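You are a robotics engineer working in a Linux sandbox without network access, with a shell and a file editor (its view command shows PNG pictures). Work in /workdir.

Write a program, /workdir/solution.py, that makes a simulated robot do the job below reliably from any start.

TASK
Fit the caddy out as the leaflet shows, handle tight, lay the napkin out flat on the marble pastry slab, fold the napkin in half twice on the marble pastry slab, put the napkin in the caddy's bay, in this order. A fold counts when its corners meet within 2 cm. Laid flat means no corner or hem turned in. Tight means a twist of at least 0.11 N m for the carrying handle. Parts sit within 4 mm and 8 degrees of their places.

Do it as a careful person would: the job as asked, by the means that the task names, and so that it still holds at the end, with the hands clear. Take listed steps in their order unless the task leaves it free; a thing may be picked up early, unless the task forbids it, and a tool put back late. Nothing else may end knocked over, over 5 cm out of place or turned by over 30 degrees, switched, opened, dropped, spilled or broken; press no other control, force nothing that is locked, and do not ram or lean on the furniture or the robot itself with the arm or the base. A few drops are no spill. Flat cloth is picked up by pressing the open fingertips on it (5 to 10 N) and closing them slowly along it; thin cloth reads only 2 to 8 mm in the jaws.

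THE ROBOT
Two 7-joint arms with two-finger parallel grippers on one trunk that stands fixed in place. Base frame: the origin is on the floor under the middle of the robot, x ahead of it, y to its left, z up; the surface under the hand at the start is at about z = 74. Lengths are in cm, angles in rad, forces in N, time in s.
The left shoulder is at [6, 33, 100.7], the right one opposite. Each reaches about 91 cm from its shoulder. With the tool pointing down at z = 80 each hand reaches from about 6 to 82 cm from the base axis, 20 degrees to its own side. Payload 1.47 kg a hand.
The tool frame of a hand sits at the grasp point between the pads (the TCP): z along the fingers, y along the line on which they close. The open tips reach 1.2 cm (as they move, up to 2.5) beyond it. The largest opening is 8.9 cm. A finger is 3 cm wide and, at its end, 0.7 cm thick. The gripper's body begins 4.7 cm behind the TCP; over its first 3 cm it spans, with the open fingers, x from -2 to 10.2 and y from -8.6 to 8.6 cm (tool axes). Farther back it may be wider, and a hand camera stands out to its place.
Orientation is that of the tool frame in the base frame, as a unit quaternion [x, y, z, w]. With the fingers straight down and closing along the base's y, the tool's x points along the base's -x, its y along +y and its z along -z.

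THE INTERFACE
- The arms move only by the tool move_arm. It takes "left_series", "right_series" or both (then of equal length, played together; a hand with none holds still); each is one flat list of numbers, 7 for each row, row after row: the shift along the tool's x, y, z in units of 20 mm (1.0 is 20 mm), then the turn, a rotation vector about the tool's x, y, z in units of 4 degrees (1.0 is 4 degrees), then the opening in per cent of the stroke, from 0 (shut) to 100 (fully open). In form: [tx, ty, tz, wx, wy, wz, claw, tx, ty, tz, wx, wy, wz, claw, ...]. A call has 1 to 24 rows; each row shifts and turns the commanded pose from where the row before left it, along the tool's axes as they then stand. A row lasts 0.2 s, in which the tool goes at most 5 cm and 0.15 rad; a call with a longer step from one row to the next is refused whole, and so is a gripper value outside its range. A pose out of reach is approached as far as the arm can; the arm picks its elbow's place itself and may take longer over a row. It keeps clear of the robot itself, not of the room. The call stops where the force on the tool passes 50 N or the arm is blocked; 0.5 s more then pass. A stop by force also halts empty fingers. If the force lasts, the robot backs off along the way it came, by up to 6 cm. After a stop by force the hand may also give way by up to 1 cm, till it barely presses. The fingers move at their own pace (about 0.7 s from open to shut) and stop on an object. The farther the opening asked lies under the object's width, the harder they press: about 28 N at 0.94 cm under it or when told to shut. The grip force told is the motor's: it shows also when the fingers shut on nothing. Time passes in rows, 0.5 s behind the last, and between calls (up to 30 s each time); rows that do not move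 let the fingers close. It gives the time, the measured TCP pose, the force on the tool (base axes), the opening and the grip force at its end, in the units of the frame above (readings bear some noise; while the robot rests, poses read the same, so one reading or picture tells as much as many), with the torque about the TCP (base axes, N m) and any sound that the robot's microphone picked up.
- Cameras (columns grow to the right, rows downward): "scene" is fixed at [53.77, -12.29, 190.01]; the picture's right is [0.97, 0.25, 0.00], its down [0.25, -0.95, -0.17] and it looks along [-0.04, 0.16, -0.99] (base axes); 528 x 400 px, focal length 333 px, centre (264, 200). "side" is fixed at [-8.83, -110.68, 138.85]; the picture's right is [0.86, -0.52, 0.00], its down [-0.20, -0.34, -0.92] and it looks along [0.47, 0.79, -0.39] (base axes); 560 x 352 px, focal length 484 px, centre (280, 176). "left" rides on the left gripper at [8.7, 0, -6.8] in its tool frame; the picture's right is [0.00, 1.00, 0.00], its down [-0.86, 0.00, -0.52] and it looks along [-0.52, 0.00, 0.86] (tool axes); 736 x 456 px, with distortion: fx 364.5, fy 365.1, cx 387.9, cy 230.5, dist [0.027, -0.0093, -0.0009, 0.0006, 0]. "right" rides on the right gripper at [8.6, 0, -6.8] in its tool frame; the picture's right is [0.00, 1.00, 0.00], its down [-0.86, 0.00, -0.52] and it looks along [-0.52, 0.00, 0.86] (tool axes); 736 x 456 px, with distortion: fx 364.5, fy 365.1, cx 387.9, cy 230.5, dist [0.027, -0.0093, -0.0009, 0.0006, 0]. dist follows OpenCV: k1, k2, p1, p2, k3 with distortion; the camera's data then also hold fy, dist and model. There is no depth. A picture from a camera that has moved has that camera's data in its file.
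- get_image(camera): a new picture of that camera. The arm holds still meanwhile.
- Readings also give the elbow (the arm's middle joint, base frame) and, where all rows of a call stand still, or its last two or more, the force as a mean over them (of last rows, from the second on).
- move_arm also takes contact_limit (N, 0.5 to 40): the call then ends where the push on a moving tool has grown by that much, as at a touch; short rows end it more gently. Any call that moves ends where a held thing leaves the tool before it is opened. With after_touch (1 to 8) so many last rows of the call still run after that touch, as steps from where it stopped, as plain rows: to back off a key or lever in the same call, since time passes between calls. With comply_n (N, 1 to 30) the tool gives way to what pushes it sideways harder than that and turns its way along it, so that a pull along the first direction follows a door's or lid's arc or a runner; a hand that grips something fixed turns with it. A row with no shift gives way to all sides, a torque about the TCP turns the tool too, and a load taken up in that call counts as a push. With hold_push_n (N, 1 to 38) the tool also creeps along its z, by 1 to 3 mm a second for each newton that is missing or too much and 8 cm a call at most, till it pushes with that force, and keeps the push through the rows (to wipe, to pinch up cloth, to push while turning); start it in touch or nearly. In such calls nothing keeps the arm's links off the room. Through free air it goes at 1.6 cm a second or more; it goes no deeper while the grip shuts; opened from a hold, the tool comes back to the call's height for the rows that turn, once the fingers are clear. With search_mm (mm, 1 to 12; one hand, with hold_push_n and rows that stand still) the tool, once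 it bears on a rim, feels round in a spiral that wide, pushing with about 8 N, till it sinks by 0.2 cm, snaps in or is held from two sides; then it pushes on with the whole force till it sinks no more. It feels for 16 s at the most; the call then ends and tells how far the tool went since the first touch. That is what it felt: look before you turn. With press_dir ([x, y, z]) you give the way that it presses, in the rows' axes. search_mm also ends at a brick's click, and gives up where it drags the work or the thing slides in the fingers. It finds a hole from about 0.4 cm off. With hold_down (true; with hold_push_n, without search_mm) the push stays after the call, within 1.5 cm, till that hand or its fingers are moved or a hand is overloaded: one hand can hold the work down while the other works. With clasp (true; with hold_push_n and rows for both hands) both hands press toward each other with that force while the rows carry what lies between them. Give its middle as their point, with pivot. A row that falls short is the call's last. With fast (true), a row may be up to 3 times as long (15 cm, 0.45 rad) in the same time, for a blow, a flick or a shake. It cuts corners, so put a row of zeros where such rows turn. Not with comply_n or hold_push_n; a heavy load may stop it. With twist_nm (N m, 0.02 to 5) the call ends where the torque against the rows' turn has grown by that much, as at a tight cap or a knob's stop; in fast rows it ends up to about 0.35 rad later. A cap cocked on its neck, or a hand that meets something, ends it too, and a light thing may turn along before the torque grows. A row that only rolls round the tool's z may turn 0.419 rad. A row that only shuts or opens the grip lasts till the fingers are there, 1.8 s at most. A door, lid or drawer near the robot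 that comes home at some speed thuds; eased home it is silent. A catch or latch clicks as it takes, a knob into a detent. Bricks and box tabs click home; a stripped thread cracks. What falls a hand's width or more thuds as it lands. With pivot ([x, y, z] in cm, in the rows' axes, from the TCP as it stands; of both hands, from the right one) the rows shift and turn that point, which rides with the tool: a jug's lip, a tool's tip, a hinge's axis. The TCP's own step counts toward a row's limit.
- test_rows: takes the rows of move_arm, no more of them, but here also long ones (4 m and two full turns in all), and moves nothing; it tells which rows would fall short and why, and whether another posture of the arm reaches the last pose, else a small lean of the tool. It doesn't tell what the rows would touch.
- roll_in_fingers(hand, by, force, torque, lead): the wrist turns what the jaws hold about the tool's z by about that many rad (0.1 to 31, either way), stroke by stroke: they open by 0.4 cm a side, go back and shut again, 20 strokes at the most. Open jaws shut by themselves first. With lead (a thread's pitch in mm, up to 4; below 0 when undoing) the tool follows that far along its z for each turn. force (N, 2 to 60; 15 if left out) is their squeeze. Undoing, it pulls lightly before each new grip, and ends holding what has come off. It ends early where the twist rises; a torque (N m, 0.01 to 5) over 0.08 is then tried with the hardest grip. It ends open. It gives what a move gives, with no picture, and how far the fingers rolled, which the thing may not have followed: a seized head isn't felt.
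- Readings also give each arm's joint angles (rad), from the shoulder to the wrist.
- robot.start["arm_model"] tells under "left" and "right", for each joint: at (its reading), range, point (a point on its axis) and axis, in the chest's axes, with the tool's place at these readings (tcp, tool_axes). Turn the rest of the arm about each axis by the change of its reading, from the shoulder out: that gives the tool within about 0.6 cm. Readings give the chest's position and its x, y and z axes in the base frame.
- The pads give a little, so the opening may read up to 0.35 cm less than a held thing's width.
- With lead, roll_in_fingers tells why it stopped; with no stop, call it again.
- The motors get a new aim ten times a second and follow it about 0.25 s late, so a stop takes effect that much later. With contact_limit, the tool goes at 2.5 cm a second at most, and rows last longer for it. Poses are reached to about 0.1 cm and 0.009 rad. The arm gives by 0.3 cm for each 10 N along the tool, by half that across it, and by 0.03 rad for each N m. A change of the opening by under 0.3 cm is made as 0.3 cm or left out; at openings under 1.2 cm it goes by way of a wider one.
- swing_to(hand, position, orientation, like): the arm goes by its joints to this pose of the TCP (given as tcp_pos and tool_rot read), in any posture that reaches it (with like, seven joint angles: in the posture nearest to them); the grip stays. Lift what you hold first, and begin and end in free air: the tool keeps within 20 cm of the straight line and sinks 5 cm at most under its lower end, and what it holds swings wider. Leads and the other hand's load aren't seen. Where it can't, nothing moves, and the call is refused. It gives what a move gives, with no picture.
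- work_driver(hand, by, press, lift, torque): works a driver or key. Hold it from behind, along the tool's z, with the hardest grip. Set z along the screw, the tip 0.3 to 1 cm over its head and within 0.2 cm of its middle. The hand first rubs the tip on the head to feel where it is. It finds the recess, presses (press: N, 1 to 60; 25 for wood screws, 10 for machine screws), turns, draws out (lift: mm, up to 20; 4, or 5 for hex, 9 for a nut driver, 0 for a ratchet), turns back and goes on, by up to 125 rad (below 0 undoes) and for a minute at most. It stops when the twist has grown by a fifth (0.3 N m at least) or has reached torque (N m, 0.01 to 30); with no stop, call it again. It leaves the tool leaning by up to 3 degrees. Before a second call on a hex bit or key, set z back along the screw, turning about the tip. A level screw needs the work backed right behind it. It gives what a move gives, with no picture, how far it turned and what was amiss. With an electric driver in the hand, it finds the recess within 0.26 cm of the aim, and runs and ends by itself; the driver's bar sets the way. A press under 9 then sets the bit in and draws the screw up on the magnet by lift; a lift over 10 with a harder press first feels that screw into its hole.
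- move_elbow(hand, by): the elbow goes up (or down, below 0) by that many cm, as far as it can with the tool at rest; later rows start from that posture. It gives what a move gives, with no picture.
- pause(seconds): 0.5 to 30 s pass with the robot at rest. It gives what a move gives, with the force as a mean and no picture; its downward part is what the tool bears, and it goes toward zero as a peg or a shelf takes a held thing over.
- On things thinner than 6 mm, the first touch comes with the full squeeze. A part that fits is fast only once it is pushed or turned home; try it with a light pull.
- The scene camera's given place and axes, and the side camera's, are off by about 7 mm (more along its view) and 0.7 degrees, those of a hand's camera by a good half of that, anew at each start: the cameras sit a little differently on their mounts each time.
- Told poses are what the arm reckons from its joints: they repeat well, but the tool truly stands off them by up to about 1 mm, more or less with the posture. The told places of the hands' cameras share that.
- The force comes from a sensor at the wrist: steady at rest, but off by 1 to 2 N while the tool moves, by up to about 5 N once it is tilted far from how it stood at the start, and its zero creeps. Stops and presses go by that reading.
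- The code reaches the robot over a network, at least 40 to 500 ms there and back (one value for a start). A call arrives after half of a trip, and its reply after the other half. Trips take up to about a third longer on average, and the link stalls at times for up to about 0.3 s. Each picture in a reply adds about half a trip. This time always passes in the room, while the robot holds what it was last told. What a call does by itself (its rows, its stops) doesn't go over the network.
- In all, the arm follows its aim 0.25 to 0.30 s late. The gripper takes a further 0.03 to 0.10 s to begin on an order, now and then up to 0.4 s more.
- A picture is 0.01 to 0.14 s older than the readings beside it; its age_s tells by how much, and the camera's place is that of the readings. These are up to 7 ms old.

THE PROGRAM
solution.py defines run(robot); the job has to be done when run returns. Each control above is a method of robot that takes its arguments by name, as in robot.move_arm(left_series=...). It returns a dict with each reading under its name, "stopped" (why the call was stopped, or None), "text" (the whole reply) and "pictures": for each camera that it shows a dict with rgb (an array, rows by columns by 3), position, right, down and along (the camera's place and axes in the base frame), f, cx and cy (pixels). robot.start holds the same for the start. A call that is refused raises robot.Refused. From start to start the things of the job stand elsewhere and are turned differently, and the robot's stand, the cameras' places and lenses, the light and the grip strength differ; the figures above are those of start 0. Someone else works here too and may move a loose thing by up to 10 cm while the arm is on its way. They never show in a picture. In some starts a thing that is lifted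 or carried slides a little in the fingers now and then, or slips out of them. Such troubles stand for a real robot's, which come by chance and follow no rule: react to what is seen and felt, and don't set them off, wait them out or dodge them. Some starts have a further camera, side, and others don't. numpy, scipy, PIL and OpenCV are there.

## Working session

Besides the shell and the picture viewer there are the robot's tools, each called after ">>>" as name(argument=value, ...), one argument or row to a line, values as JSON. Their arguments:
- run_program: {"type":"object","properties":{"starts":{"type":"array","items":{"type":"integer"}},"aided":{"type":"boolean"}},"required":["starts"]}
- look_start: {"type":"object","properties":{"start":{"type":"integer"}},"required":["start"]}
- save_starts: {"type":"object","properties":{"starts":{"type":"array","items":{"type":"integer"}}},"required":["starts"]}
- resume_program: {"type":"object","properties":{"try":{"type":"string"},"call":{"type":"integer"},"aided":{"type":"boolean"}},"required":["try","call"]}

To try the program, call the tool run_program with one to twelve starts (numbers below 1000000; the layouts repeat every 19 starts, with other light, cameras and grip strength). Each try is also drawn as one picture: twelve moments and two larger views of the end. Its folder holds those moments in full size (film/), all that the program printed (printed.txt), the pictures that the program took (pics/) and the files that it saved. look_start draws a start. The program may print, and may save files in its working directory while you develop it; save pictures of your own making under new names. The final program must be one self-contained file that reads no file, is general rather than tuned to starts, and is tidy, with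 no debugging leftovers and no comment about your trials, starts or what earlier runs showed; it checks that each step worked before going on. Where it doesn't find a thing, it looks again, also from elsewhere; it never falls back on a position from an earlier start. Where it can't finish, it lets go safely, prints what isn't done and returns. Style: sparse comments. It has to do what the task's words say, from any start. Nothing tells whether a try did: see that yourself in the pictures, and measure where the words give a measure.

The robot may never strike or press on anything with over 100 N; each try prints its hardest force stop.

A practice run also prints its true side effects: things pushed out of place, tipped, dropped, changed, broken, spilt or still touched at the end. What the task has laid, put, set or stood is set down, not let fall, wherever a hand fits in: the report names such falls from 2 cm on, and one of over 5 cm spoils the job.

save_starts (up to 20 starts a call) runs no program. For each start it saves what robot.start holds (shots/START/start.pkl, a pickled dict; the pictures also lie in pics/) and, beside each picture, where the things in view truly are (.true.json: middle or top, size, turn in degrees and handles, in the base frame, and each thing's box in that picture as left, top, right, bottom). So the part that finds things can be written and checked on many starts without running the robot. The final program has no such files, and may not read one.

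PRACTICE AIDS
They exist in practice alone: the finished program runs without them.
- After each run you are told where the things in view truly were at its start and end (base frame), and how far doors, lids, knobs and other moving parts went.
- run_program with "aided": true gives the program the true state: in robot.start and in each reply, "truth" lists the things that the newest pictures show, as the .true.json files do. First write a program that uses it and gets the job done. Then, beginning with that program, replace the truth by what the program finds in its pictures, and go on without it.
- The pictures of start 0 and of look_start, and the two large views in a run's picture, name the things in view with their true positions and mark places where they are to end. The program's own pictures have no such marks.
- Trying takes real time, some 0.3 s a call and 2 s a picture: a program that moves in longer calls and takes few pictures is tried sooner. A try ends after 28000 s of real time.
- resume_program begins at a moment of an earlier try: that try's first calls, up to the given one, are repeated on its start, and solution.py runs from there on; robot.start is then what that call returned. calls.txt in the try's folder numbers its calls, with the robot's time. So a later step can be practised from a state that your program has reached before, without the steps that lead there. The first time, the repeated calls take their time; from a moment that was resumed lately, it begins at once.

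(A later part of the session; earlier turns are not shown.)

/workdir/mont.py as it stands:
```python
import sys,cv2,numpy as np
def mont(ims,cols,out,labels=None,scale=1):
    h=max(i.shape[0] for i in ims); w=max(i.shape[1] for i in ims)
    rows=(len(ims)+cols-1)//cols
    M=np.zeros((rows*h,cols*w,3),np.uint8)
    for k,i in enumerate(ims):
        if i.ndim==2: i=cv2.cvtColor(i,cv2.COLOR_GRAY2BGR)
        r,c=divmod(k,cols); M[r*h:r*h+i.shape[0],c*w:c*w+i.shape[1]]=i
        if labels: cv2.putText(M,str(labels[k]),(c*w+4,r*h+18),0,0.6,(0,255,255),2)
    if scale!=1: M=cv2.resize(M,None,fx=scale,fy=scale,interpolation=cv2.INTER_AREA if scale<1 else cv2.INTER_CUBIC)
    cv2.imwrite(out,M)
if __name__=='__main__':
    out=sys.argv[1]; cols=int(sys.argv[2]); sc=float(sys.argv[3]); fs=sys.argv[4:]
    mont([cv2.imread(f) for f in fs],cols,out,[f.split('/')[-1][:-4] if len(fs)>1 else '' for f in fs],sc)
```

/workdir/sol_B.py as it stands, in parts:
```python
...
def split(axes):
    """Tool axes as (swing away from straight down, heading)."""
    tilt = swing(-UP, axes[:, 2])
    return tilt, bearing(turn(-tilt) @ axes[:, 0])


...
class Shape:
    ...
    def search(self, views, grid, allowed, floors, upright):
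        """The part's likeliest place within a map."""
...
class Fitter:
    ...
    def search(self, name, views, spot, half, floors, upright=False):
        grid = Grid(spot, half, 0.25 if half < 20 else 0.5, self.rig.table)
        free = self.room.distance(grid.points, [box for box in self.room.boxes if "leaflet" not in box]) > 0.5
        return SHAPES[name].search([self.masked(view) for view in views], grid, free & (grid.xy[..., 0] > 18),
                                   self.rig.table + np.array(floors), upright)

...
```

>>> run_program(
  starts=[1013,1014,1015,1019,1023,1024,85,89,93,94,22,44],
)

```text
start 1013: the program ran to its end; ended at 413 s after 178 calls; force stops 0; side effects: none; picture: runs/068_start1013/film.png
truly, at the start (base frame, cm): table caddy middle [39.5, 20.5, 75.9], turned -86.0 degrees; salt shaker middle [25.7, 38.1, 78.3], turned 51.0 degrees; pepper shaker middle [26.6, 52.4, 75.7], turned -176.0 degrees; toothpick holder middle [34.7, 38.2, 78.1], turned -86.0 degrees; mustard pot middle [38.2, 46.3, 77.1], turned -132.0 degrees; mustard pot lid middle [49.2, 38.1, 76.3], turned 11.0 degrees; carrying handle middle [48.2, 45.9, 81.1], turned -86.0 degrees; napkin middle [59.1, -28.3, 75.9], its own corners [[54.6, -34.2, 74.1], [52.8, -23.2, 74.2], [69.7, -22.3, 74.1], [70.1, -37.4, 74.1]], 26% lying open; marble pastry slab top [44.5, -19.5, 74.0], turned 90.0 degrees; caddy's bay top [36.6, 20.3, 75.6], turned -86.0 degrees; small maple board middle [39.0, 28.0, 74.5], turned -86.0 degrees; handle block middle [48.2, 45.9, 75.8], turned -86.0 degrees; caddy leaflet middle [70.1, 19.2, 87.3], turned -93.0 degrees
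truly, at the end (base frame, cm): table caddy middle [39.5, 20.6, 75.9], turned -86.0 degrees; salt shaker middle [50.1, 31.3, 78.9], turned 59.0 degrees; pepper shaker middle [50.4, 26.7, 78.9], turned -145.0 degrees; toothpick holder middle [51.0, 17.5, 78.7], turned 131.0 degrees; mustard pot middle [51.5, 12.1, 77.7], turned -177.0 degrees; mustard pot lid middle [51.5, 12.0, 80.5], turned -19.0 degrees; carrying handle middle [50.7, 21.8, 81.3], turned -109.0 degrees; napkin middle [59.1, -28.3, 75.9], its own corners [[54.6, -34.2, 74.1], [52.8, -23.2, 74.2], [69.7, -22.3, 74.1], [70.1, -37.4, 74.1]], 26% lying open; marble pastry slab top [44.5, -19.5, 74.0], turned 90.0 degrees; caddy's bay top [36.6, 20.4, 75.6], turned -86.0 degrees; small maple board middle [39.0, 28.0, 74.5], turned -86.0 degrees; caddy leaflet middle [70.1, 19.2, 87.3], turned -93.0 degrees; handle block middle [48.1, 45.9, 75.8], turned -86.0 degrees
214 s: the handle is in its place
241 s: the salt shaker is in its place
265 s: the pepper shaker needs another grip
322 s: the pepper shaker is in its place
350 s: the toothpick holder is in its place
379 s: the mustard pot is in its place
407 s: the lid is in its place
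412 s: parts done (parts-only trial)

start 1014: the program ran to its end; ended at 299 s after 143 calls; force stops 0; side effects: none; picture: runs/068_start1014/film.png
truly, at the start (base frame, cm): table caddy middle [47.2, 14.4, 75.9], turned -84.0 degrees; salt shaker middle [34.3, 31.0, 78.3], turned -84.0 degrees; pepper shaker middle [30.7, 39.8, 78.3], turned -6.0 degrees; toothpick holder middle [41.7, 31.9, 78.1], turned -84.0 degrees; mustard pot middle [39.7, 43.3, 76.8], turned -59.0 degrees; mustard pot lid middle [47.3, 32.2, 76.3], turned 81.0 degrees; carrying handle middle [54.9, 40.1, 81.1], turned -84.0 degrees; napkin middle [62.0, -26.4, 75.8], its own corners [[63.5, -34.1, 74.1], [54.9, -27.7, 74.2], [68.2, -15.8, 74.1], [76.1, -28.1, 74.1]], 28% lying open; marble pastry slab top [49.5, -24.5, 74.0], turned 90.0 degrees; caddy's bay top [44.4, 14.1, 75.6], turned -84.0 degrees; small maple board middle [46.4, 21.8, 74.5], turned -84.0 degrees; handle block middle [54.9, 40.1, 75.8], turned -84.0 degrees; caddy leaflet middle [78.4, 22.2, 87.3], turned -91.0 degrees
truly, at the end (base frame, cm): table caddy middle [47.4, 14.5, 75.9], turned -83.0 degrees; salt shaker middle [57.3, 25.7, 78.9], turned -92.0 degrees; pepper shaker middle [57.9, 21.0, 78.9], turned -127.0 degrees; toothpick holder middle [59.0, 12.0, 78.7], turned -151.0 degrees; mustard pot middle [59.7, 6.4, 77.7], turned -107.0 degrees; mustard pot lid middle [59.7, 6.4, 80.5], turned 58.0 degrees; carrying handle middle [58.5, 16.3, 81.3], turned -100.0 degrees; napkin middle [62.0, -26.4, 75.8], its own corners [[63.5, -34.1, 74.1], [54.9, -27.7, 74.2], [68.2, -15.8, 74.1], [76.1, -28.1, 74.1]], 28% lying open; marble pastry slab top [49.5, -24.5, 74.0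], turned 90.0 degrees; caddy's bay top [44.5, 14.1, 75.6], turned -83.0 degrees; small maple board middle [46.4, 21.9, 74.5], turned -83.0 degrees; handle block middle [54.8, 40.1, 75.8], turned -84.0 degrees; caddy leaflet middle [78.4, 22.2, 87.3], turned -91.0 degrees
171 s: the handle is in its place
193 s: the salt shaker is in its place
222 s: the pepper shaker is in its place
248 s: the toothpick holder is in its place
272 s: the mustard pot is in its place
294 s: the lid is in its place
299 s: parts done (parts-only trial)

start 1015: the program ran to its end; ended at 273 s after 134 calls; force stops 0; side effects: none; picture: runs/068_start1015/film.png
truly, at the start (base frame, cm): table caddy middle [48.4, 14.5, 75.9], turned -90.0 degrees; salt shaker middle [34.9, 33.4, 78.3], turned 70.0 degrees; pepper shaker middle [35.2, 39.0, 78.3], turned -15.0 degrees; toothpick holder middle [44.8, 32.5, 78.1], turned -90.0 degrees; mustard pot middle [49.6, 41.0, 77.1], turned 70.0 degrees; mustard pot lid middle [52.8, 33.1, 76.3], turned -90.0 degrees; carrying handle middle [58.8, 39.3, 81.1], turned -90.0 degrees; napkin middle [73.9, -25.0, 75.8], its own corners [[74.3, -32.3, 74.1], [66.1, -25.9, 74.2], [80.7, -14.0, 74.1], [88.1, -28.7, 74.1]], 31% lying open; marble pastry slab top [54.5, -24.5, 74.0], turned 90.0 degrees; caddy's bay top [45.5, 14.5, 75.6], turned -90.0 degrees; small maple board middle [48.4, 22.0, 74.5], turned -90.0 degrees; handle block middle [58.8, 39.3, 75.8], turned -90.0 degrees; caddy leaflet middle [78.2, 26.8, 87.3], turned -84.0 degrees
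truly, at the end (base frame, cm): table caddy middle [48.4, 14.6, 75.9], turned -89.0 degrees; salt shaker middle [59.5, 24.8, 78.9], turned 55.0 degrees; pepper shaker middle [59.5, 20.1, 78.9], turned 160.0 degrees; toothpick holder middle [59.7, 10.9, 78.7], turned 128.0 degrees; mustard pot middle [59.8, 5.5, 77.7], turned 33.0 degrees; mustard pot lid middle [59.9, 5.5, 80.5], turned -120.0 degrees; carrying handle middle [59.7, 15.2, 81.3], turned -105.0 degrees; napkin middle [73.9, -25.0, 75.8], its own corners [[74.3, -32.3, 74.1], [66.1, -25.9, 74.2], [80.7, -14.0, 74.1], [88.1, -28.7, 74.1]], 31% lying open; marble pastry slab top [54.5, -24.5, 74.0], turned 90.0 degrees; caddy's bay top [45.5, 14.6, 75.6], turned -89.0 degrees; small maple board middle [48.4, 22.0, 74.5], turned -90.0 degrees; handle block middle [58.7, 39.3, 75.8], turned -90.0 degrees; caddy leaflet middle [78.2, 26.8, 87.3], turned -84.0 degrees
151 s: the handle is in its place
173 s: the salt shaker is in its place
198 s: the pepper shaker is in its place
224 s: the toothpick holder is in its place
247 s: the mustard pot is in its place
268 s: the lid is in its place
272 s: parts done (parts-only trial)

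start 1019: the program ran to its end; ended at 330 s after 135 calls; force stops 0; side effects: none; picture: runs/068_start1019/film.png
truly, at the start (base frame, cm): table caddy middle [40.6, 22.9, 75.9], turned -80.0 degrees; salt shaker middle [41.0, 47.6, 78.3], turned 129.0 degrees; pepper shaker middle [24.9, 47.6, 78.3], turned -71.0 degrees; toothpick holder middle [35.7, 40.3, 78.1], turned 139.0 degrees; mustard pot middle [34.4, 47.2, 77.1], turned -80.0 degrees; mustard pot lid middle [41.9, 41.9, 76.3], turned -80.0 degrees; carrying handle middle [46.8, 49.0, 81.1], turned -80.0 degrees; napkin middle [61.8, -22.0, 75.9], its own corners [[59.6, -29.9, 74.1], [53.8, -21.3, 74.1], [71.2, -15.5, 74.1], [76.1, -23.8, 74.1]], 26% lying open; marble pastry slab top [44.5, -14.5, 74.0], turned 90.0 degrees; caddy's bay top [37.7, 22.4, 75.6], turned -80.0 degrees; small maple board middle [39.3, 30.3, 74.5], turned -80.0 degrees; handle block middle [46.8, 49.0, 75.8], turned -80.0 degrees; caddy leaflet middle [74.6, 29.6, 87.3], turned -76.0 degrees
truly, at the end (base frame, cm): table caddy middle [40.5, 22.9, 75.9], turned -80.0 degrees; salt shaker middle [49.9, 34.7, 78.9], turned 107.0 degrees; pepper shaker middle [50.7, 30.0, 78.9], turned -71.0 degrees; toothpick holder middle [52.2, 21.0, 78.7], turned 34.0 degrees; mustard pot middle [53.3, 15.6, 77.7], turned -126.0 degrees; mustard pot lid middle [53.3, 15.5, 80.5], turned -118.0 degrees; carrying handle middle [51.6, 25.2, 81.3], turned -104.0 degrees; napkin middle [61.8, -22.0, 75.9], its own corners [[59.6, -29.9, 74.1], [53.8, -21.3, 74.1], [71.2, -15.5, 74.1], [76.1, -23.8, 74.1]], 26% lying open; marble pastry slab top [44.5, -14.5, 74.0], turned 90.0 degrees; caddy's bay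 top [37.6, 22.4, 75.6], turned -80.0 degrees; small maple board middle [39.3, 30.3, 74.5], turned -80.0 degrees; handle block middle [46.7, 49.0, 75.8], turned -80.0 degrees; caddy leaflet middle [74.6, 29.6, 87.3], turned -76.0 degrees
185 s: the handle is in its place
212 s: the salt shaker is in its place
240 s: the pepper shaker is in its place
269 s: the toothpick holder is in its place
297 s: the mustard pot is in its place
324 s: the lid is in its place
329 s: parts done (parts-only trial)

start 1023: the program ran to its end; ended at 276 s after 139 calls; force stops 0; side effects: none; picture: runs/068_start1023/film.png
truly, at the start (base frame, cm): table caddy middle [40.4, 9.4, 75.9], turned -81.0 degrees; salt shaker middle [40.2, 35.6, 78.3], turned -103.0 degrees; pepper shaker middle [24.0, 28.4, 78.3], turned -59.0 degrees; toothpick holder middle [34.1, 26.6, 78.1], turned -81.0 degrees; mustard pot middle [32.1, 35.7, 77.1], turned 132.0 degrees; mustard pot lid middle [40.1, 28.1, 76.3], turned 27.0 degrees; carrying handle middle [46.9, 35.5, 81.1], turned -81.0 degrees; napkin middle [60.4, -38.0, 75.9], its own corners [[58.6, -47.2, 74.1], [52.5, -35.7, 74.1], [67.3, -26.1, 74.1], [75.4, -39.7, 74.1]], 29% lying open; marble pastry slab top [44.5, -29.5, 74.0], turned 90.0 degrees; caddy's bay top [37.6, 9.0, 75.6], turned -81.0 degrees; small maple board middle [39.2, 16.8, 74.5], turned -81.0 degrees; handle block middle [46.9, 35.5, 75.8], turned -81.0 degrees; caddy leaflet middle [72.5, 6.1, 87.3], turned -94.0 degrees
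truly, at the end (base frame, cm): table caddy middle [40.4, 9.4, 75.9], turned -81.0 degrees; salt shaker middle [50.1, 21.1, 78.9], turned -139.0 degrees; pepper shaker middle [50.8, 16.5, 78.9], turned 54.0 degrees; toothpick holder middle [52.2, 7.4, 78.7], turned -175.0 degrees; mustard pot middle [53.1, 2.0, 77.7], turned 99.0 degrees; mustard pot lid middle [53.2, 2.0, 80.5], turned 5.0 degrees; carrying handle middle [51.5, 11.6, 81.3], turned -135.0 degrees; napkin middle [60.4, -38.0, 75.9], its own corners [[58.6, -47.2, 74.1], [52.5, -35.7, 74.1], [67.3, -26.1, 74.1], [75.4, -39.7, 74.1]], 29% lying open; marble pastry slab top [44.5, -29.5, 74.0], turned 90.0 degrees; caddy's bay top [37.6, 9.0, 75.6], turned -81.0 degrees; small maple board middle [39.2, 16.8, 74.5], turned -81.0 degrees; handle block middle [46.8, 35.4, 75.8], turned -81.0 degrees; caddy leaflet middle [72.5, 6.1, 87.3], turned -94.0 degrees
163 s: the handle is in its place
183 s: the salt shaker is in its place
205 s: the pepper shaker is in its place
228 s: the toothpick holder is in its place
250 s: the mustard pot is in its place
272 s: the lid is in its place
276 s: parts done (parts-only trial)

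start 1024: the program ran to its end; ended at 341 s after 147 calls; force stops 0; side effects: none; picture: runs/068_start1024/film.png
truly, at the start (base frame, cm): table caddy middle [39.2, 23.1, 75.9], turned -87.0 degrees; salt shaker middle [25.7, 41.8, 78.3], turned 148.0 degrees; pepper shaker middle [26.8, 47.5, 78.3], turned -87.0 degrees; toothpick holder middle [48.7, 41.2, 78.1], turned -33.0 degrees; mustard pot middle [41.5, 50.8, 77.1], turned 110.0 degrees; mustard pot lid middle [34.0, 41.1, 76.3], turned 124.0 degrees; carrying handle middle [48.3, 48.4, 81.1], turned -87.0 degrees; napkin middle [59.1, -23.6, 75.9], its own corners [[55.8, -31.0, 74.1], [51.7, -20.7, 74.2], [68.5, -17.6, 74.1], [69.9, -32.3, 74.1]], 28% lying open; marble pastry slab top [44.5, -14.5, 74.0], turned 90.0 degrees; caddy's bay top [36.3, 23.0, 75.6], turned -87.0 degrees; small maple board middle [38.8, 30.6, 74.5], turned -87.0 degrees; handle block middle [48.3, 48.4, 75.8], turned -87.0 degrees; caddy leaflet middle [74.1, 31.0, 87.3], turned -104.0 degrees
truly, at the end (base frame, cm): table caddy middle [39.1, 23.2, 75.9], turned -87.0 degrees; salt shaker middle [49.8, 33.7, 78.9], turned 127.0 degrees; pepper shaker middle [50.2, 29.1, 78.9], turned -102.0 degrees; toothpick holder middle [50.6, 19.9, 78.7], turned -178.0 degrees; mustard pot middle [50.9, 14.5, 77.7], turned 62.0 degrees; mustard pot lid middle [50.8, 14.5, 80.5], turned 86.0 degrees; carrying handle middle [50.4, 24.2, 81.3], turned -109.0 degrees; napkin middle [59.1, -23.6, 75.9], its own corners [[55.8, -31.0, 74.1], [51.7, -20.7, 74.2], [68.5, -17.6, 74.1], [69.9, -32.3, 74.1]], 28% lying open; marble pastry slab top [44.5, -14.5, 74.0], turned 90.0 degrees; caddy's bay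 top [36.2, 23.0, 75.6], turned -87.0 degrees; small maple board middle [38.8, 30.6, 74.5], turned -87.0 degrees; handle block middle [48.3, 48.4, 75.8], turned -87.0 degrees; caddy leaflet middle [74.1, 31.0, 87.3], turned -104.0 degrees
183 s: the handle is in its place
210 s: the salt shaker is in its place
237 s: the pepper shaker is in its place
267 s: the toothpick holder is in its place
310 s: the mustard pot is in its place
335 s: the lid is in its place
340 s: parts done (parts-only trial)

start 85: the program ran to its end; ended at 272 s after 143 calls; force stops 0; side effects: none; picture: runs/068_start85/film.png
truly, at the start (base frame, cm): table caddy middle [35.1, 9.3, 75.9], turned 0.0 degrees; salt shaker middle [25.7, 36.2, 78.3], turned -76.0 degrees; pepper shaker middle [42.1, 40.8, 78.3], turned 6.0 degrees; toothpick holder middle [34.5, 30.5, 78.1], turned 94.0 degrees; mustard pot middle [35.7, 40.7, 77.1], turned -106.0 degrees; mustard pot lid middle [45.7, 31.7, 76.3], turned 170.0 degrees; carrying handle middle [47.3, 38.5, 81.1], turned -92.0 degrees; napkin middle [63.8, -27.5, 76.0], its own corners [[59.7, -34.3, 74.1], [55.5, -25.1, 74.1], [72.1, -19.7, 74.1], [77.9, -32.4, 74.1]], 27% lying open; marble pastry slab top [44.5, -24.5, 74.0], turned 90.0 degrees; caddy's bay top [35.2, 6.4, 75.6], turned 0.0 degrees; caddy leaflet middle [69.4, 9.3, 87.3], turned -88.0 degrees; handle block middle [47.3, 38.5, 75.8], turned -92.0 degrees; small maple board middle [36.3, 21.6, 74.5], turned -92.0 degrees
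truly, at the end (base frame, cm): table caddy middle [35.1, 9.5, 75.9], turned 1.0 degrees; salt shaker middle [25.1, 20.8, 78.9], turned -121.0 degrees; pepper shaker middle [29.8, 20.7, 78.9], turned -114.0 degrees; toothpick holder middle [39.0, 20.9, 78.7], turned -146.0 degrees; mustard pot middle [44.4, 20.9, 77.7], turned -136.0 degrees; mustard pot lid middle [44.4, 20.9, 80.5], turned 155.0 degrees; carrying handle middle [34.6, 20.8, 81.3], turned -115.0 degrees; napkin middle [63.8, -27.5, 76.0], its own corners [[59.7, -34.3, 74.1], [55.5, -25.1, 74.1], [72.1, -19.7, 74.1], [77.9, -32.4, 74.1]], 27% lying open; marble pastry slab top [44.5, -24.5, 74.0], turned 90.0 degrees; caddy's bay top [35.1, 6.6, 75.6], turned 1.0 degrees; small maple board middle [36.3, 21.6, 74.5], turned -92.0 degrees; caddy leaflet middle [69.4, 9.3, 87.3], turned -88.0 degrees; handle block middle [47.3, 38.4, 75.8], turned -92.0 degrees
148 s: the handle is in its place
168 s: the salt shaker is in its place
194 s: the pepper shaker is in its place
215 s: the toothpick holder is in its place
236 s: the mustard pot is in its place
268 s: the lid is in its place
272 s: parts done (parts-only trial)

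start 89: the program ran to its end; ended at 311 s after 156 calls; force stops 0; side effects: none; picture: runs/068_start89/film.png
truly, at the start (base frame, cm): table caddy middle [38.2, 18.2, 75.9], turned -92.0 degrees; salt shaker middle [27.1, 38.0, 78.3], turned -102.0 degrees; pepper shaker middle [29.9, 45.7, 78.3], turned -101.0 degrees; toothpick holder middle [34.4, 34.3, 78.1], turned -14.0 degrees; mustard pot middle [42.8, 45.9, 77.1], turned -163.0 degrees; mustard pot lid middle [43.1, 36.6, 76.3], turned -92.0 degrees; carrying handle middle [49.3, 42.7, 81.1], turned -92.0 degrees; napkin middle [59.8, -32.1, 75.9], its own corners [[57.9, -40.1, 74.1], [50.7, -32.3, 74.1], [65.8, -21.3, 74.1], [75.0, -34.1, 74.1]], 28% lying open; marble pastry slab top [44.5, -19.5, 74.0], turned 90.0 degrees; caddy's bay top [35.3, 18.3, 75.6], turned -92.0 degrees; small maple board middle [38.4, 25.7, 74.5], turned -92.0 degrees; handle block middle [49.3, 42.7, 75.8], turned -92.0 degrees; caddy leaflet middle [71.5, 14.4, 87.3], turned -92.0 degrees
truly, at the end (base frame, cm): table caddy middle [38.1, 18.4, 75.9], turned -91.0 degrees; salt shaker middle [49.6, 28.2, 78.9], turned -170.0 degrees; pepper shaker middle [49.4, 23.4, 78.9], turned 117.0 degrees; toothpick holder middle [49.3, 14.2, 78.7], turned -171.0 degrees; mustard pot middle [49.2, 8.7, 77.7], turned 152.0 degrees; mustard pot lid middle [49.3, 8.8, 80.5], turned -129.0 degrees; carrying handle middle [49.4, 18.5, 81.3], turned -115.0 degrees; napkin middle [59.8, -32.1, 75.9], its own corners [[57.9, -40.1, 74.1], [50.7, -32.3, 74.1], [65.8, -21.3, 74.1], [75.0, -34.1, 74.1]], 28% lying open; marble pastry slab top [44.5, -19.5, 74.0], turned 90.0 degrees; caddy's bay top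 [35.2, 18.4, 75.6], turned -91.0 degrees; small maple board middle [38.4, 25.7, 74.5], turned -92.0 degrees; caddy leaflet middle [71.5, 14.4, 87.3], turned -92.0 degrees; handle block middle [49.3, 42.6, 75.8], turned -92.0 degrees
162 s: the handle is in its place
166 s: the salt shaker is not where it was
212 s: the salt shaker is in its place
238 s: the pepper shaker is in its place
263 s: the toothpick holder is in its place
285 s: the mustard pot is in its place
307 s: the lid is in its place
311 s: parts done (parts-only trial)

start 93: the program ran to its end; ended at 316 s after 142 calls; force stops 0; side effects: none; picture: runs/068_start93/film.png
truly, at the start (base frame, cm): table caddy middle [39.2, 23.1, 75.9], turned -87.0 degrees; salt shaker middle [25.7, 41.8, 78.3], turned 148.0 degrees; pepper shaker middle [26.8, 47.5, 78.3], turned -87.0 degrees; toothpick holder middle [48.7, 41.2, 78.1], turned -33.0 degrees; mustard pot middle [41.5, 50.8, 77.1], turned 110.0 degrees; mustard pot lid middle [34.0, 41.1, 76.3], turned 124.0 degrees; carrying handle middle [48.3, 48.4, 81.1], turned -87.0 degrees; napkin middle [59.1, -23.6, 75.9], its own corners [[55.8, -31.0, 74.1], [51.7, -20.7, 74.2], [68.5, -17.6, 74.1], [69.9, -32.3, 74.1]], 28% lying open; marble pastry slab top [44.5, -14.5, 74.0], turned 90.0 degrees; caddy's bay top [36.3, 23.0, 75.6], turned -87.0 degrees; small maple board middle [38.8, 30.6, 74.5], turned -87.0 degrees; handle block middle [48.3, 48.4, 75.8], turned -87.0 degrees; caddy leaflet middle [74.1, 31.0, 87.3], turned -104.0 degrees
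truly, at the end (base frame, cm): table caddy middle [39.2, 23.1, 75.9], turned -87.0 degrees; salt shaker middle [50.0, 33.8, 78.9], turned 125.0 degrees; pepper shaker middle [50.3, 29.0, 78.9], turned -94.0 degrees; toothpick holder middle [50.8, 19.8, 78.7], turned -175.0 degrees; mustard pot middle [51.0, 14.3, 77.7], turned 57.0 degrees; mustard pot lid middle [51.0, 14.3, 80.5], turned 86.0 degrees; carrying handle middle [50.5, 24.1, 81.3], turned -107.0 degrees; napkin middle [59.1, -23.6, 75.9], its own corners [[55.8, -31.0, 74.1], [51.7, -20.7, 74.2], [68.5, -17.6, 74.1], [69.9, -32.3, 74.1]], 28% lying open; marble pastry slab top [44.5, -14.5, 74.0], turned 90.0 degrees; caddy's bay top [36.3, 22.9, 75.6], turned -87.0 degrees; small maple board middle [38.8, 30.6, 74.5], turned -87.0 degrees
178 s: the handle is in its place
204 s: the salt shaker is in its place
228 s: the pepper shaker is in its place
255 s: the toothpick holder is in its place
280 s: the mustard pot is in its place
304 s: the lid is in its place
316 s: parts done (parts-only trial)

start 94: the program ran to its end; ended at 462 s after 240 calls; force stops 0; side effects: cruet pot is still touched; picture: runs/068_start94/film.png
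truly, at the start (base frame, cm): table caddy middle [48.5, 18.0, 75.9], turned -90.0 degrees; salt shaker middle [41.3, 44.9, 78.3], turned 54.0 degrees; pepper shaker middle [34.3, 43.6, 78.3], turned -177.0 degrees; toothpick holder middle [45.9, 34.3, 78.1], turned -95.0 degrees; mustard pot middle [64.5, 35.9, 76.8], turned 47.0 degrees; mustard pot lid middle [53.0, 36.5, 76.3], turned -90.0 degrees; carrying handle middle [59.0, 42.7, 81.1], turned -90.0 degrees; napkin middle [64.2, -25.9, 75.9], its own corners [[65.9, -33.6, 74.1], [56.8, -27.7, 74.1], [69.8, -15.8, 74.1], [78.8, -27.0, 74.1]], 29% lying open; marble pastry slab top [54.5, -19.5, 74.0], turned 90.0 degrees; caddy's bay top [45.6, 18.0, 75.6], turned -90.0 degrees; handle block middle [59.0, 42.7, 75.8], turned -90.0 degrees
truly, at the end (base frame, cm): table caddy middle [48.7, 18.0, 75.9], turned -90.0 degrees; salt shaker middle [59.9, 28.0, 78.9], turned 32.0 degrees; pepper shaker middle [60.0, 23.3, 78.9], turned 11.0 degrees; toothpick holder middle [59.9, 14.1, 78.7], turned 108.0 degrees; mustard pot middle [64.6, 36.0, 79.4], turned 52.0 degrees; mustard pot lid middle [53.0, 36.5, 76.3], turned -90.0 degrees; carrying handle middle [60.0, 18.4, 81.3], turned -104.0 degrees; napkin middle [64.2, -25.9, 75.9], its own corners [[65.9, -33.6, 74.1], [56.8, -27.7, 74.1], [69.8, -15.8, 74.1], [78.8, -27.0, 74.1]], 29% lying open; marble pastry slab top [54.5, -19.5, 74.0], turned 90.0 degrees; caddy's bay top [45.8, 18.0, 75.6], turned -90.0 degrees; handle block middle [59.0, 42.7, 75.8], turned -90.0 degrees; caddy leaflet middle [84.9, 26.6, 87.3], turned -105.0 degrees; small maple board middle [48.5, 25.5, 74.5], turned -90.0 degrees
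174 s: the handle is in its place
198 s: the salt shaker is in its place
226 s: the pepper shaker is in its place
254 s: the toothpick holder is in its place
263 s: the fingers met something
459 s: the mustard pot does not go in
462 s: stopped, as trial time is up; not done: fit the caddy out; lay out, fold and stow the napkin; look the caddy over

start 22: the program ran to its end; ended at 293 s after 137 calls; force stops 0; side effects: none; picture: runs/068_start22/film.png
truly, at the start (base frame, cm): table caddy middle [44.6, 7.5, 75.9], turned -173.0 degrees; salt shaker middle [35.9, 26.7, 78.3], turned -89.0 degrees; pepper shaker middle [37.4, 34.9, 78.3], turned -154.0 degrees; toothpick holder middle [43.4, 26.8, 78.1], turned -89.0 degrees; mustard pot middle [46.6, 35.6, 77.1], turned -142.0 degrees; mustard pot lid middle [51.4, 27.4, 76.3], turned -89.0 degrees; carrying handle middle [57.3, 33.7, 81.1], turned -89.0 degrees; napkin middle [66.4, -34.7, 75.9], its own corners [[65.9, -43.1, 74.1], [58.6, -34.5, 74.2], [72.8, -24.7, 74.1], [80.9, -35.9, 74.1]], 26% lying open; marble pastry slab top [54.5, -29.5, 74.0], turned 90.0 degrees; caddy's bay top [44.2, 10.4, 75.6], turned -173.0 degrees; small maple board middle [47.1, 16.4, 74.5], turned -89.0 degrees; handle block middle [57.3, 33.7, 75.8], turned -89.0 degrees
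truly, at the end (base frame, cm): table caddy middle [44.7, 7.4, 75.9], turned -173.0 degrees; salt shaker middle [55.9, -2.6, 78.9], turned -82.0 degrees; pepper shaker middle [51.3, -3.1, 78.9], turned -87.0 degrees; toothpick holder middle [42.2, -4.3, 78.7], turned 113.0 degrees; mustard pot middle [36.8, -4.9, 77.7], turned 163.0 degrees; mustard pot lid middle [36.7, -4.8, 80.5], turned -134.0 degrees; carrying handle middle [46.4, -3.7, 81.3], turned -130.0 degrees; napkin middle [66.4, -34.7, 75.9], its own corners [[65.9, -43.1, 74.1], [58.6, -34.5, 74.2], [72.8, -24.7, 74.1], [80.9, -35.9, 74.1]], 26% lying open; marble pastry slab top [54.5, -29.5, 74.0], turned 90.0 degrees; caddy's bay top [44.3, 10.3, 75.6], turned -173.0 degrees; small maple board middle [47.1, 16.4, 74.5], turned -89.0 degrees; handle block middle [57.2, 33.7, 75.8], turned -89.0 degrees
157 s: the handle is in its place
181 s: the salt shaker is in its place
208 s: the pepper shaker is in its place
238 s: the toothpick holder is in its place
264 s: the mustard pot is in its place
287 s: the lid is in its place
293 s: parts done (parts-only trial)

start 44: the program ran to its end; ended at 414 s after 194 calls; force stops 0; side effects: none; picture: runs/068_start44/film.png
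truly, at the start (base frame, cm): table caddy middle [39.5, 20.6, 75.9], turned -86.0 degrees; salt shaker middle [25.7, 38.1, 78.3], turned 51.0 degrees; pepper shaker middle [26.6, 52.4, 75.7], turned -176.0 degrees; toothpick holder middle [34.7, 38.3, 78.1], turned -86.0 degrees; mustard pot middle [38.2, 46.3, 77.1], turned -132.0 degrees; mustard pot lid middle [49.1, 38.1, 76.3], turned 11.0 degrees; carrying handle middle [48.2, 46.0, 81.1], turned -86.0 degrees; napkin middle [59.1, -28.2, 75.9], its own corners [[54.6, -34.2, 74.1], [52.8, -23.2, 74.2], [69.7, -22.3, 74.1], [70.2, -37.3, 74.1]], 26% lying open; marble pastry slab top [44.5, -19.5, 74.0], turned 90.0 degrees; caddy's bay top [36.6, 20.4, 75.6], turned -86.0 degrees
truly, at the end (base frame, cm): table caddy middle [39.6, 20.6, 75.9], turned -86.0 degrees; salt shaker middle [50.0, 31.4, 78.9], turned 36.0 degrees; pepper shaker middle [50.4, 26.8, 78.9], turned -77.0 degrees; toothpick holder middle [51.1, 17.6, 78.7], turned -157.0 degrees; mustard pot middle [51.6, 12.1, 77.7], turned -177.0 degrees; mustard pot lid middle [51.6, 12.1, 80.5], turned -19.0 degrees; carrying handle middle [50.8, 21.9, 81.3], turned -115.0 degrees; napkin middle [59.1, -28.2, 75.9], its own corners [[54.6, -34.2, 74.1], [52.8, -23.2, 74.2], [69.7, -22.3, 74.1], [70.2, -37.3, 74.1]], 26% lying open; marble pastry slab top [44.5, -19.5, 74.0], turned 90.0 degrees; caddy's bay top [36.7, 20.4, 75.6], turned -86.0 degrees; small maple board middle [39.0, 28.0, 74.5], turned -86.0 degrees; caddy leaflet middle [70.1, 19.2, 87.3], turned -93.0 degrees; handle block middle [48.2, 46.0, 75.8], turned -86.0 degrees
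201 s: the handle is in its place
228 s: the salt shaker is in its place
249 s: the pepper shaker needs another grip
304 s: the pepper shaker does not sit in its place
331 s: the pepper shaker is in its place
356 s: the toothpick holder is in its place
382 s: the mustard pot is in its place
408 s: the lid is in its place
414 s: parts done (parts-only trial)
```

```bash
cd /workdir; cp sol_B.py solution.py; grep -v "sits" runs/068_start94/log.txt | grep -n "pot" | cut -c1-170 | head -24; grep -h "pepper" runs/068_start44/log.txt | cut -c1-170; for s in 1013 1014 1015 1019 1023 1024 85 89 93 94 22 44; do echo -n "$s: "; grep -E "peck handle|caught|roll" runs/068_start$s/log.txt | sed -e '/roll/{s/the twist.*asked for/T/}' | cut -d' ' -f2- | sed 's/peck handle//' | head -6 | tr '\n' '|' | cut -c1-250; echo; done; grep -h "take mustard" runs/068_start1014/log.txt; ls runs/068_start94/pics | grep left.png | sort -n | tail -18 | tr '\n' ' '; grep -h "sits" runs/068_start*/log.txt | awk '{print}' | sort -k1,1 | python -c "
import sys,re
for l in sys.stdin:
    v=[float(x) for x in re.search(r'\[(.*)\]',l)[1].split(',')]; t=l.split(']')[1].split()
    if (v[0]**2+v[1]**2)**.5>0.3 or abs(v[2])>0.22 or float(t[1])<0.45: print(l.strip())
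" | head -30
```

```text
1:78 studied mustard pot [63.85, 36.12, 74.85] [0.42, -0.02, 0.91] 0.73 0.74
15:261 take mustard pot [63.56, 35.97, 74.91] [0.46, -0.02, 0.89] 0.73 [65.46, 35.87, 78.59] [-0.46, 0.02, -0.89] [-0.85, -0.29, 0.43] 4.4
16:287 studied mustard pot [63.24, 36.05, 75.34] [0.72, -0.01, 0.7] 0.7 0.7
17:295 take mustard pot [63.16, 36.07, 75.38] [0.72, -0.01, 0.7] 0.79 [65.6, 36.02, 79.45] [-0.25, 0.01, -0.97] [-0.01, -1.0, -0.0] 4.4
18:304 held mustard pot [0.12, -0.07, -0.09] 0.69
19:310 peck mustard pot [0.0, 0.0] 1.3 -0.14 [-1.85, 1.46, 5.32]
21:319 held mustard pot [0.02, 0.02, 0.01] 0.89
22:325 peck mustard pot [0.0, 0.0] 1.3 -0.14 [-1.2, 1.29, 5.19]
24:334 peck mustard pot [0.2, 0.0] 1.29 -0.14 [-1.53, 1.28, 4.82]
25:339 peck mustard pot [0.1, 0.17] 1.3 -0.14 [-1.64, 1.03, 4.85]
26:344 peck mustard pot [-0.1, 0.17] 1.28 -0.14 [-1.21, 0.78, 4.81]
27:349 peck mustard pot [-0.2, 0.0] 1.31 -0.14 [-1.74, 1.13, 5.06]
28:354 peck mustard pot [-0.1, -0.17] 1.29 -0.14 [-1.68, 1.29, 4.79]
29:359 peck mustard pot [0.1, -0.17] 1.3 -0.14 [-2.13, 1.41, 4.96]
30:364 peck mustard pot [0.0, 0.0] 1.29 -0.14 [-1.81, 1.72, 5.15]
31:368 held mustard pot [-0.01, -0.02, -0.0] 0.88
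32:373 peck mustard pot [0.0, 0.0] 1.3 -0.14 [-0.89, 0.91, 5.1]
34:383 peck mustard pot [0.2, 0.0] 1.26 -0.14 [-1.36, 0.96, 5.0]
35:388 peck mustard pot [0.1, 0.17] 1.28 -0.14 [-1.43, 1.23, 4.7]
36:393 peck mustard pot [-0.1, 0.17] 1.27 -0.14 [-1.26, 1.29, 4.81]
37:398 peck mustard pot [-0.2, 0.0] 1.3 -0.14 [-1.42, 1.1, 4.87]
38:403 peck mustard pot [-0.1, -0.17] 1.28 -0.14 [-1.5, 1.2, 4.55]
39:408 peck mustard pot [0.1, -0.17] 1.27 -0.14 [-1.37, 1.37, 4.88]
40:413 peck mustard pot [0.0, 0.0] 1.29 -0.14 [-1.43, 1.21, 4.57]
84 studied pepper shaker [27.04, 49.18, 75.57] [-0.07, 1.0, 0.0] 0.75 0.64
235 take pepper shaker [26.85, 49.11, 75.53] [-0.07, 1.0, -0.0] 0.85 [26.5, 54.01, 76.35] [0.07, -0.94, -0.34] [-1.0, -0.07, 0.0] 3.4
275 studied pepper shaker [36.54, 20.33, 75.55] [-0.0, 0.0, 1.0] 0.85 0.71
283 take pepper shaker [36.51, 20.34, 75.59] [0.0, 0.0, 1.0] 0.93 [36.51, 20.34, 80.13] [-0.0, -0.0, -1.0] [-0.5, -0.87, 0.0] 3.4
295 held pepper shaker [-0.06, 0.19, -0.0] 0.81
300 peck pepper shaker [0.0, 0.0] -0.01 -0.0 [0.6, 0.6, -0.4]
331 studied pepper shaker [50.48, 26.64, 75.59] [0.0, 0.0, 1.0] 0.71 0.63
414 sits pepper shaker [-0.1, 0.1, -0.05] 0.0 0.58 0.26
1013:  [0.0, 0.0] 0.27 0.01 [-1.81, -0.24, 5.4]|roll 18.33 |roll 18.5 T|

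1014:  [0.0, 0.0] 0.28 -0.0 [-1.71, -1.0, 5.05]|roll 17.98 T|

1015:  [0.0, 0.0] 0.3 0.01 [-2.18, 0.8, 5.42]|roll 18.68 T|

1019:  [0.0, 0.0] 0.27 0.02 [-2.55, 0.49, 5.58]|roll 17.98 |roll 18.68 T|

1023:  [0.0, 0.0] 1.44 0.0 [-2.09, 1.55, 5.49]|caught [-3.26, 0.05]|roll 18.15 |roll 18.87 T|

1024:  [0.0, 0.0] 0.31 0.0 [-2.17, 0.69, 5.64]|roll 17.98 |roll 18.5 T|caught [-0.19, -0.03]|

85:  [0.0, 0.0] 0.31 0.0 [-2.05, 1.81, 5.53]|roll 17.78 T|caught [-0.03, 0.25]|

89:  [0.0, 0.0] 0.27 0.0 [-2.68, 0.39, 5.49]|roll 17.8 |roll 18.52 T|

93:  [0.0, 0.0] 0.31 0.0 [-2.68, 0.32, 5.23]|roll 17.98 |roll 18.68 T|

94:  [0.0, 0.0] 0.29 0.0 [-1.84, 0.83, 5.14]|roll 18.13 T|caught [-0.19, -0.06]|caught [-0.05, -0.13]|caught [-0.78, 0.11]|

22:  [0.0, 0.0] 0.32 -0.0 [-2.96, 3.55, 5.7]|roll 17.78 T|

44:  [0.0, 0.0] 0.31 0.01 [-2.6, 0.68, 5.7]|roll 18.13 T|

254 take mustard pot [39.67, 42.34, 74.86] [-0.03, 0.44, 0.9] 0.73 [39.56, 44.16, 78.58] [0.03, -0.44, -0.9] [-0.42, -0.82, 0.39] 4.4
091_left.png 098_left.png 102_left.png 110_left.png 117_left.png 120_left.png 128_left.png 135_left.png 138_left.png 146_left.png 149_left.png 152_left.png 156_left.png 159_left.png 162_left.png 169_left.png 180_left.png 214_left.png 
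```

```bash
cd /workdir; python - <<'E'
import cv2
from mont import mont
L=['128','135','138','146','156','159','162','169','180','214']
ims=[cv2.imread(f'runs/068_start94/pics/{n}_left.png')[:,130:640] for n in L]
mont(ims,5,'m.png',L,0.7)
E
grep -E "caught|peck" runs/068_start94/log.txt | tail -12 | cut -c1-100; grep -h "mustard pot" runs/063_start94/log.txt | cut -c1-230 | head; grep -A8 "close .* mustard" runs/063_start{94,83}/log.txt | cut -c1-200 | head -24; grep -B1 "close .* mustard" runs/063_start{94,83}/log.txt | cut -c1-200
```

```text
403 peck mustard pot [-0.1, -0.17] 1.28 -0.14 [-1.5, 1.2, 4.55]
408 peck mustard pot [0.1, -0.17] 1.27 -0.14 [-1.37, 1.37, 4.88]
413 peck mustard pot [0.0, 0.0] 1.29 -0.14 [-1.43, 1.21, 4.57]
418 peck mustard pot [0.4, 0.0] 1.32 -0.14 [-1.46, 1.19, 4.74]
422 peck mustard pot [0.31, 0.26] 1.28 -0.14 [-1.41, 1.4, 4.8]
427 peck mustard pot [0.07, 0.39] 1.28 -0.14 [-1.39, 1.16, 4.63]
432 peck mustard pot [-0.2, 0.35] 1.28 -0.14 [-1.41, 0.92, 4.86]
437 peck mustard pot [-0.38, 0.14] 1.29 -0.14 [-1.7, 0.94, 4.76]
442 peck mustard pot [-0.38, -0.14] 1.29 -0.14 [-1.27, 0.95, 5.0]
447 peck mustard pot [-0.2, -0.35] 1.29 -0.14 [-0.42, 0.5, 4.76]
452 peck mustard pot [0.07, -0.39] 1.26 -0.14 [-1.42, 1.24, 4.73]
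457 peck mustard pot [0.31, -0.26] 1.29 -0.14 [-1.15, 0.85, 4.71]
[63/105] found 12 mustard pot [65.29, 35.99, 74.84] [0.0, 0.0, 1.0] 0.53 0.53 ERR [[0.79, 0.09, 0.14], 29]
[63/107] found 12 mustard pot [63.96, 35.95, 74.64] [0.42, 0.01, 0.91] 0.73 0.74 ERR [[0.34, 0.08, -0.25], 29]
[78/133] studied 15 mustard pot [63.96, 35.94, 74.54] [0.39, -0.0, 0.92] 0.68 0.7 ERR [[0.28, 0.03, -0.33], 29]
[368/642] close 43 mustard pot [-0.45, 0.02, 0.24] [0.45, -0.01, 0.89] 0.73 0.65 ERR [[-0.15, 0.03, -0.15], 28]
[394/689] studied 48 mustard pot [63.57, 35.77, 74.87] [0.52, 0.0, 0.85] 0.68 0.68 ERR [[0.16, -0.03, -0.24], 37]
[403/702] close 49 mustard pot [-0.35, 0.06, 0.04] [0.57, 0.01, 0.82] 0.83 0.82 ERR [[-0.1, 0.05, -0.26], 37]
[418/735] held 50 mustard pot [-0.28, 0.04, -0.02] [0.0, -0.0, 0.0] 0.73 0.68 ERR [[-0.16, 0.26, -0.26], 1] 4.35
[433/761] held 51 mustard pot [-0.3, 0.06, -0.02] [0.0, -0.0, -0.0] 0.7 0.64 ERR [[-0.23, 0.27, -0.18], 1] 4.35
[472/839] seated 52 mustard pot [0.2, -0.27, -0.1] 0.0 0.85 0.75 ERR [[-0.06, -0.04, -0.05], 0] GOAL [[-0.26, 0.24, 0.05], 0]
[499/884] seated 56 mustard pot [0.05, 0.31, 0.0] 0.0 0.18 0.16 ERR [[0.07, -0.27, 0.05], 0] GOAL [[0.02, -0.58, 0.05], 0]
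runs/063_start94/log.txt:[368/642] close 43 mustard pot [-0.45, 0.02, 0.24] [0.45, -0.01, 0.89] 0.73 0.65 ERR [[-0.15, 0.03, -0.15], 28]
runs/063_start94/log.txt-   HALTED ('the fingers met something',)
runs/063_start94/log.txt-[382/666] caddy [0.79, 0.9] [[48.77, 18.15], -89.27] {'centre': [48.8, 18.2, 75.9], 'yaw': -89.0, 'tilt': 0, 'foot_top_z': [75.0, 76.8]}
runs/063_start94/log.txt-[394/689] studied 48 mustard pot [63.57, 35.77, 74.87] [0.52, 0.0, 0.85] 0.68 0.68 ERR [[0.16, -0.03, -0.24], 37]
runs/063_start94/log.txt-[394/689]  grasp 1.88 [65.6, 36.13, 78.77] [[-0.16, 0.42, 0.0], 2.31] 6.2 1
runs/063_start94/log.txt:[403/702] close 49 mustard pot [-0.35, 0.06, 0.04] [0.57, 0.01, 0.82] 0.83 0.82 ERR [[-0.1, 0.05, -0.26], 37]
runs/063_start94/log.txt-[409/711]  shut 4.35 [0.24, 0.37, 0.6] [0.08, 0.01, 0.11]
runs/063_start94/log.txt-[409/711]  setting 0.9 [60.44, 8.54, 80.18] [[0.16, 0.11, -0.0], -1.0]
runs/063_start94/log.txt-[418/735] held 50 mustard pot [-0.28, 0.04, -0.02] [0.0, -0.0, 0.0] 0.73 0.68 ERR [[-0.16, 0.26, -0.26], 1] 4.35
runs/063_start94/log.txt-[418/735]  caddy [-0.07, 0.01] -0.05 0.65
runs/063_start94/log.txt-[422/742]  lowered [-0.03, 0.01, 0.93] [0.4, 0.3, 0.6]
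runs/063_start94/log.txt-[425/746]  pressed [0.0, 0.0, 0.92] [-1.37, 0.9, 4.95]
runs/063_start94/log.txt-[429/753]  caught [-0.41, -0.01] [0.0, 0.23, 0.03]
runs/063_start94/log.txt-[433/761] held 51 mustard pot [-0.3, 0.06, -0.02] [0.0, -0.0, -0.0] 0.7 0.64 ERR [[-0.23, 0.27, -0.18], 1] 4.35
--
runs/063_start83/log.txt:[463/836] close 49 mustard pot [0.04, 0.1, -0.09] [-0.03, 0.44, 0.9] 0.73 0.72 ERR [[-0.05, -0.06, -0.04], 27]
runs/063_start83/log.txt-[468/842]  shut 4.27 [-0.35, -0.11, -0.08] [-0.06, 0.0, -0.13]
runs/063_start83/log.txt-[468/842]  setting 0.55 [59.34, 6.7, 79.7] [[-0.0, -0.0, 0.0], -1.05]
runs/063_start83/log.txt-[474/857] held 50 mustard pot [-0.01, -0.1, 0.01] [-0.0, -0.0, 0.0] 0.9 0.78 ERR [[-0.05, 0.03, -0.03], 1] 4.27
runs/063_start83/log.txt-[474/857]  caddy [0.06, 0.03] -0.25 0.87
runs/063_start83/log.txt-[480/867]  lowered [-0.03, 0.03, -0.07] [-0.2, 0.3, 0.5]
runs/063_start83/log.txt-[484/874] seated 51 mustard pot [0.1, -0.04, -0.07] 0.03 0.77 0.67 ERR [[0.01, 0.0, 0.0], 0] GOAL [[-0.06, 0.1, 0.07], 0]
runs/063_start83/log.txt-[484/874]  grasp 1.66 [47.18, 32.12, 78.83] [[0.0, -0.0, 0.0], -0.52] 3.2 1
runs/063_start83/log.txt-[488/880] close 52 lid [0.17, 0.09, 0.01] [0.0, -0.0, 1.0] 0.82 0.82 ERR [[0.05, 0.02, 0.13], 0]
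runs/063_start94/log.txt-[363/634]  grasp 1.61 [65.57, 35.93, 78.36] [[0.0, 0.4, -0.0], -1.23] 6.2 1
runs/063_start94/log.txt:[368/642] close 43 mustard pot [-0.45, 0.02, 0.24] [0.45, -0.01, 0.89] 0.73 0.65 ERR [[-0.15, 0.03, -0.15], 28]
--
runs/063_start94/log.txt-[394/689]  grasp 1.88 [65.6, 36.13, 78.77] [[-0.16, 0.42, 0.0], 2.31] 6.2 1
runs/063_start94/log.txt:[403/702] close 49 mustard pot [-0.35, 0.06, 0.04] [0.57, 0.01, 0.82] 0.83 0.82 ERR [[-0.1, 0.05, -0.26], 37]
--
runs/063_start83/log.txt-[458/829]  grasp 1.53 [39.5, 44.12, 78.65] [[-0.48, -0.04, 0.0], -0.26] 6.2 1
runs/063_start83/log.txt:[463/836] close 49 mustard pot [0.04, 0.1, -0.09] [-0.03, 0.44, 0.9] 0.73 0.72 ERR [[-0.05, -0.06, -0.04], 27]
```

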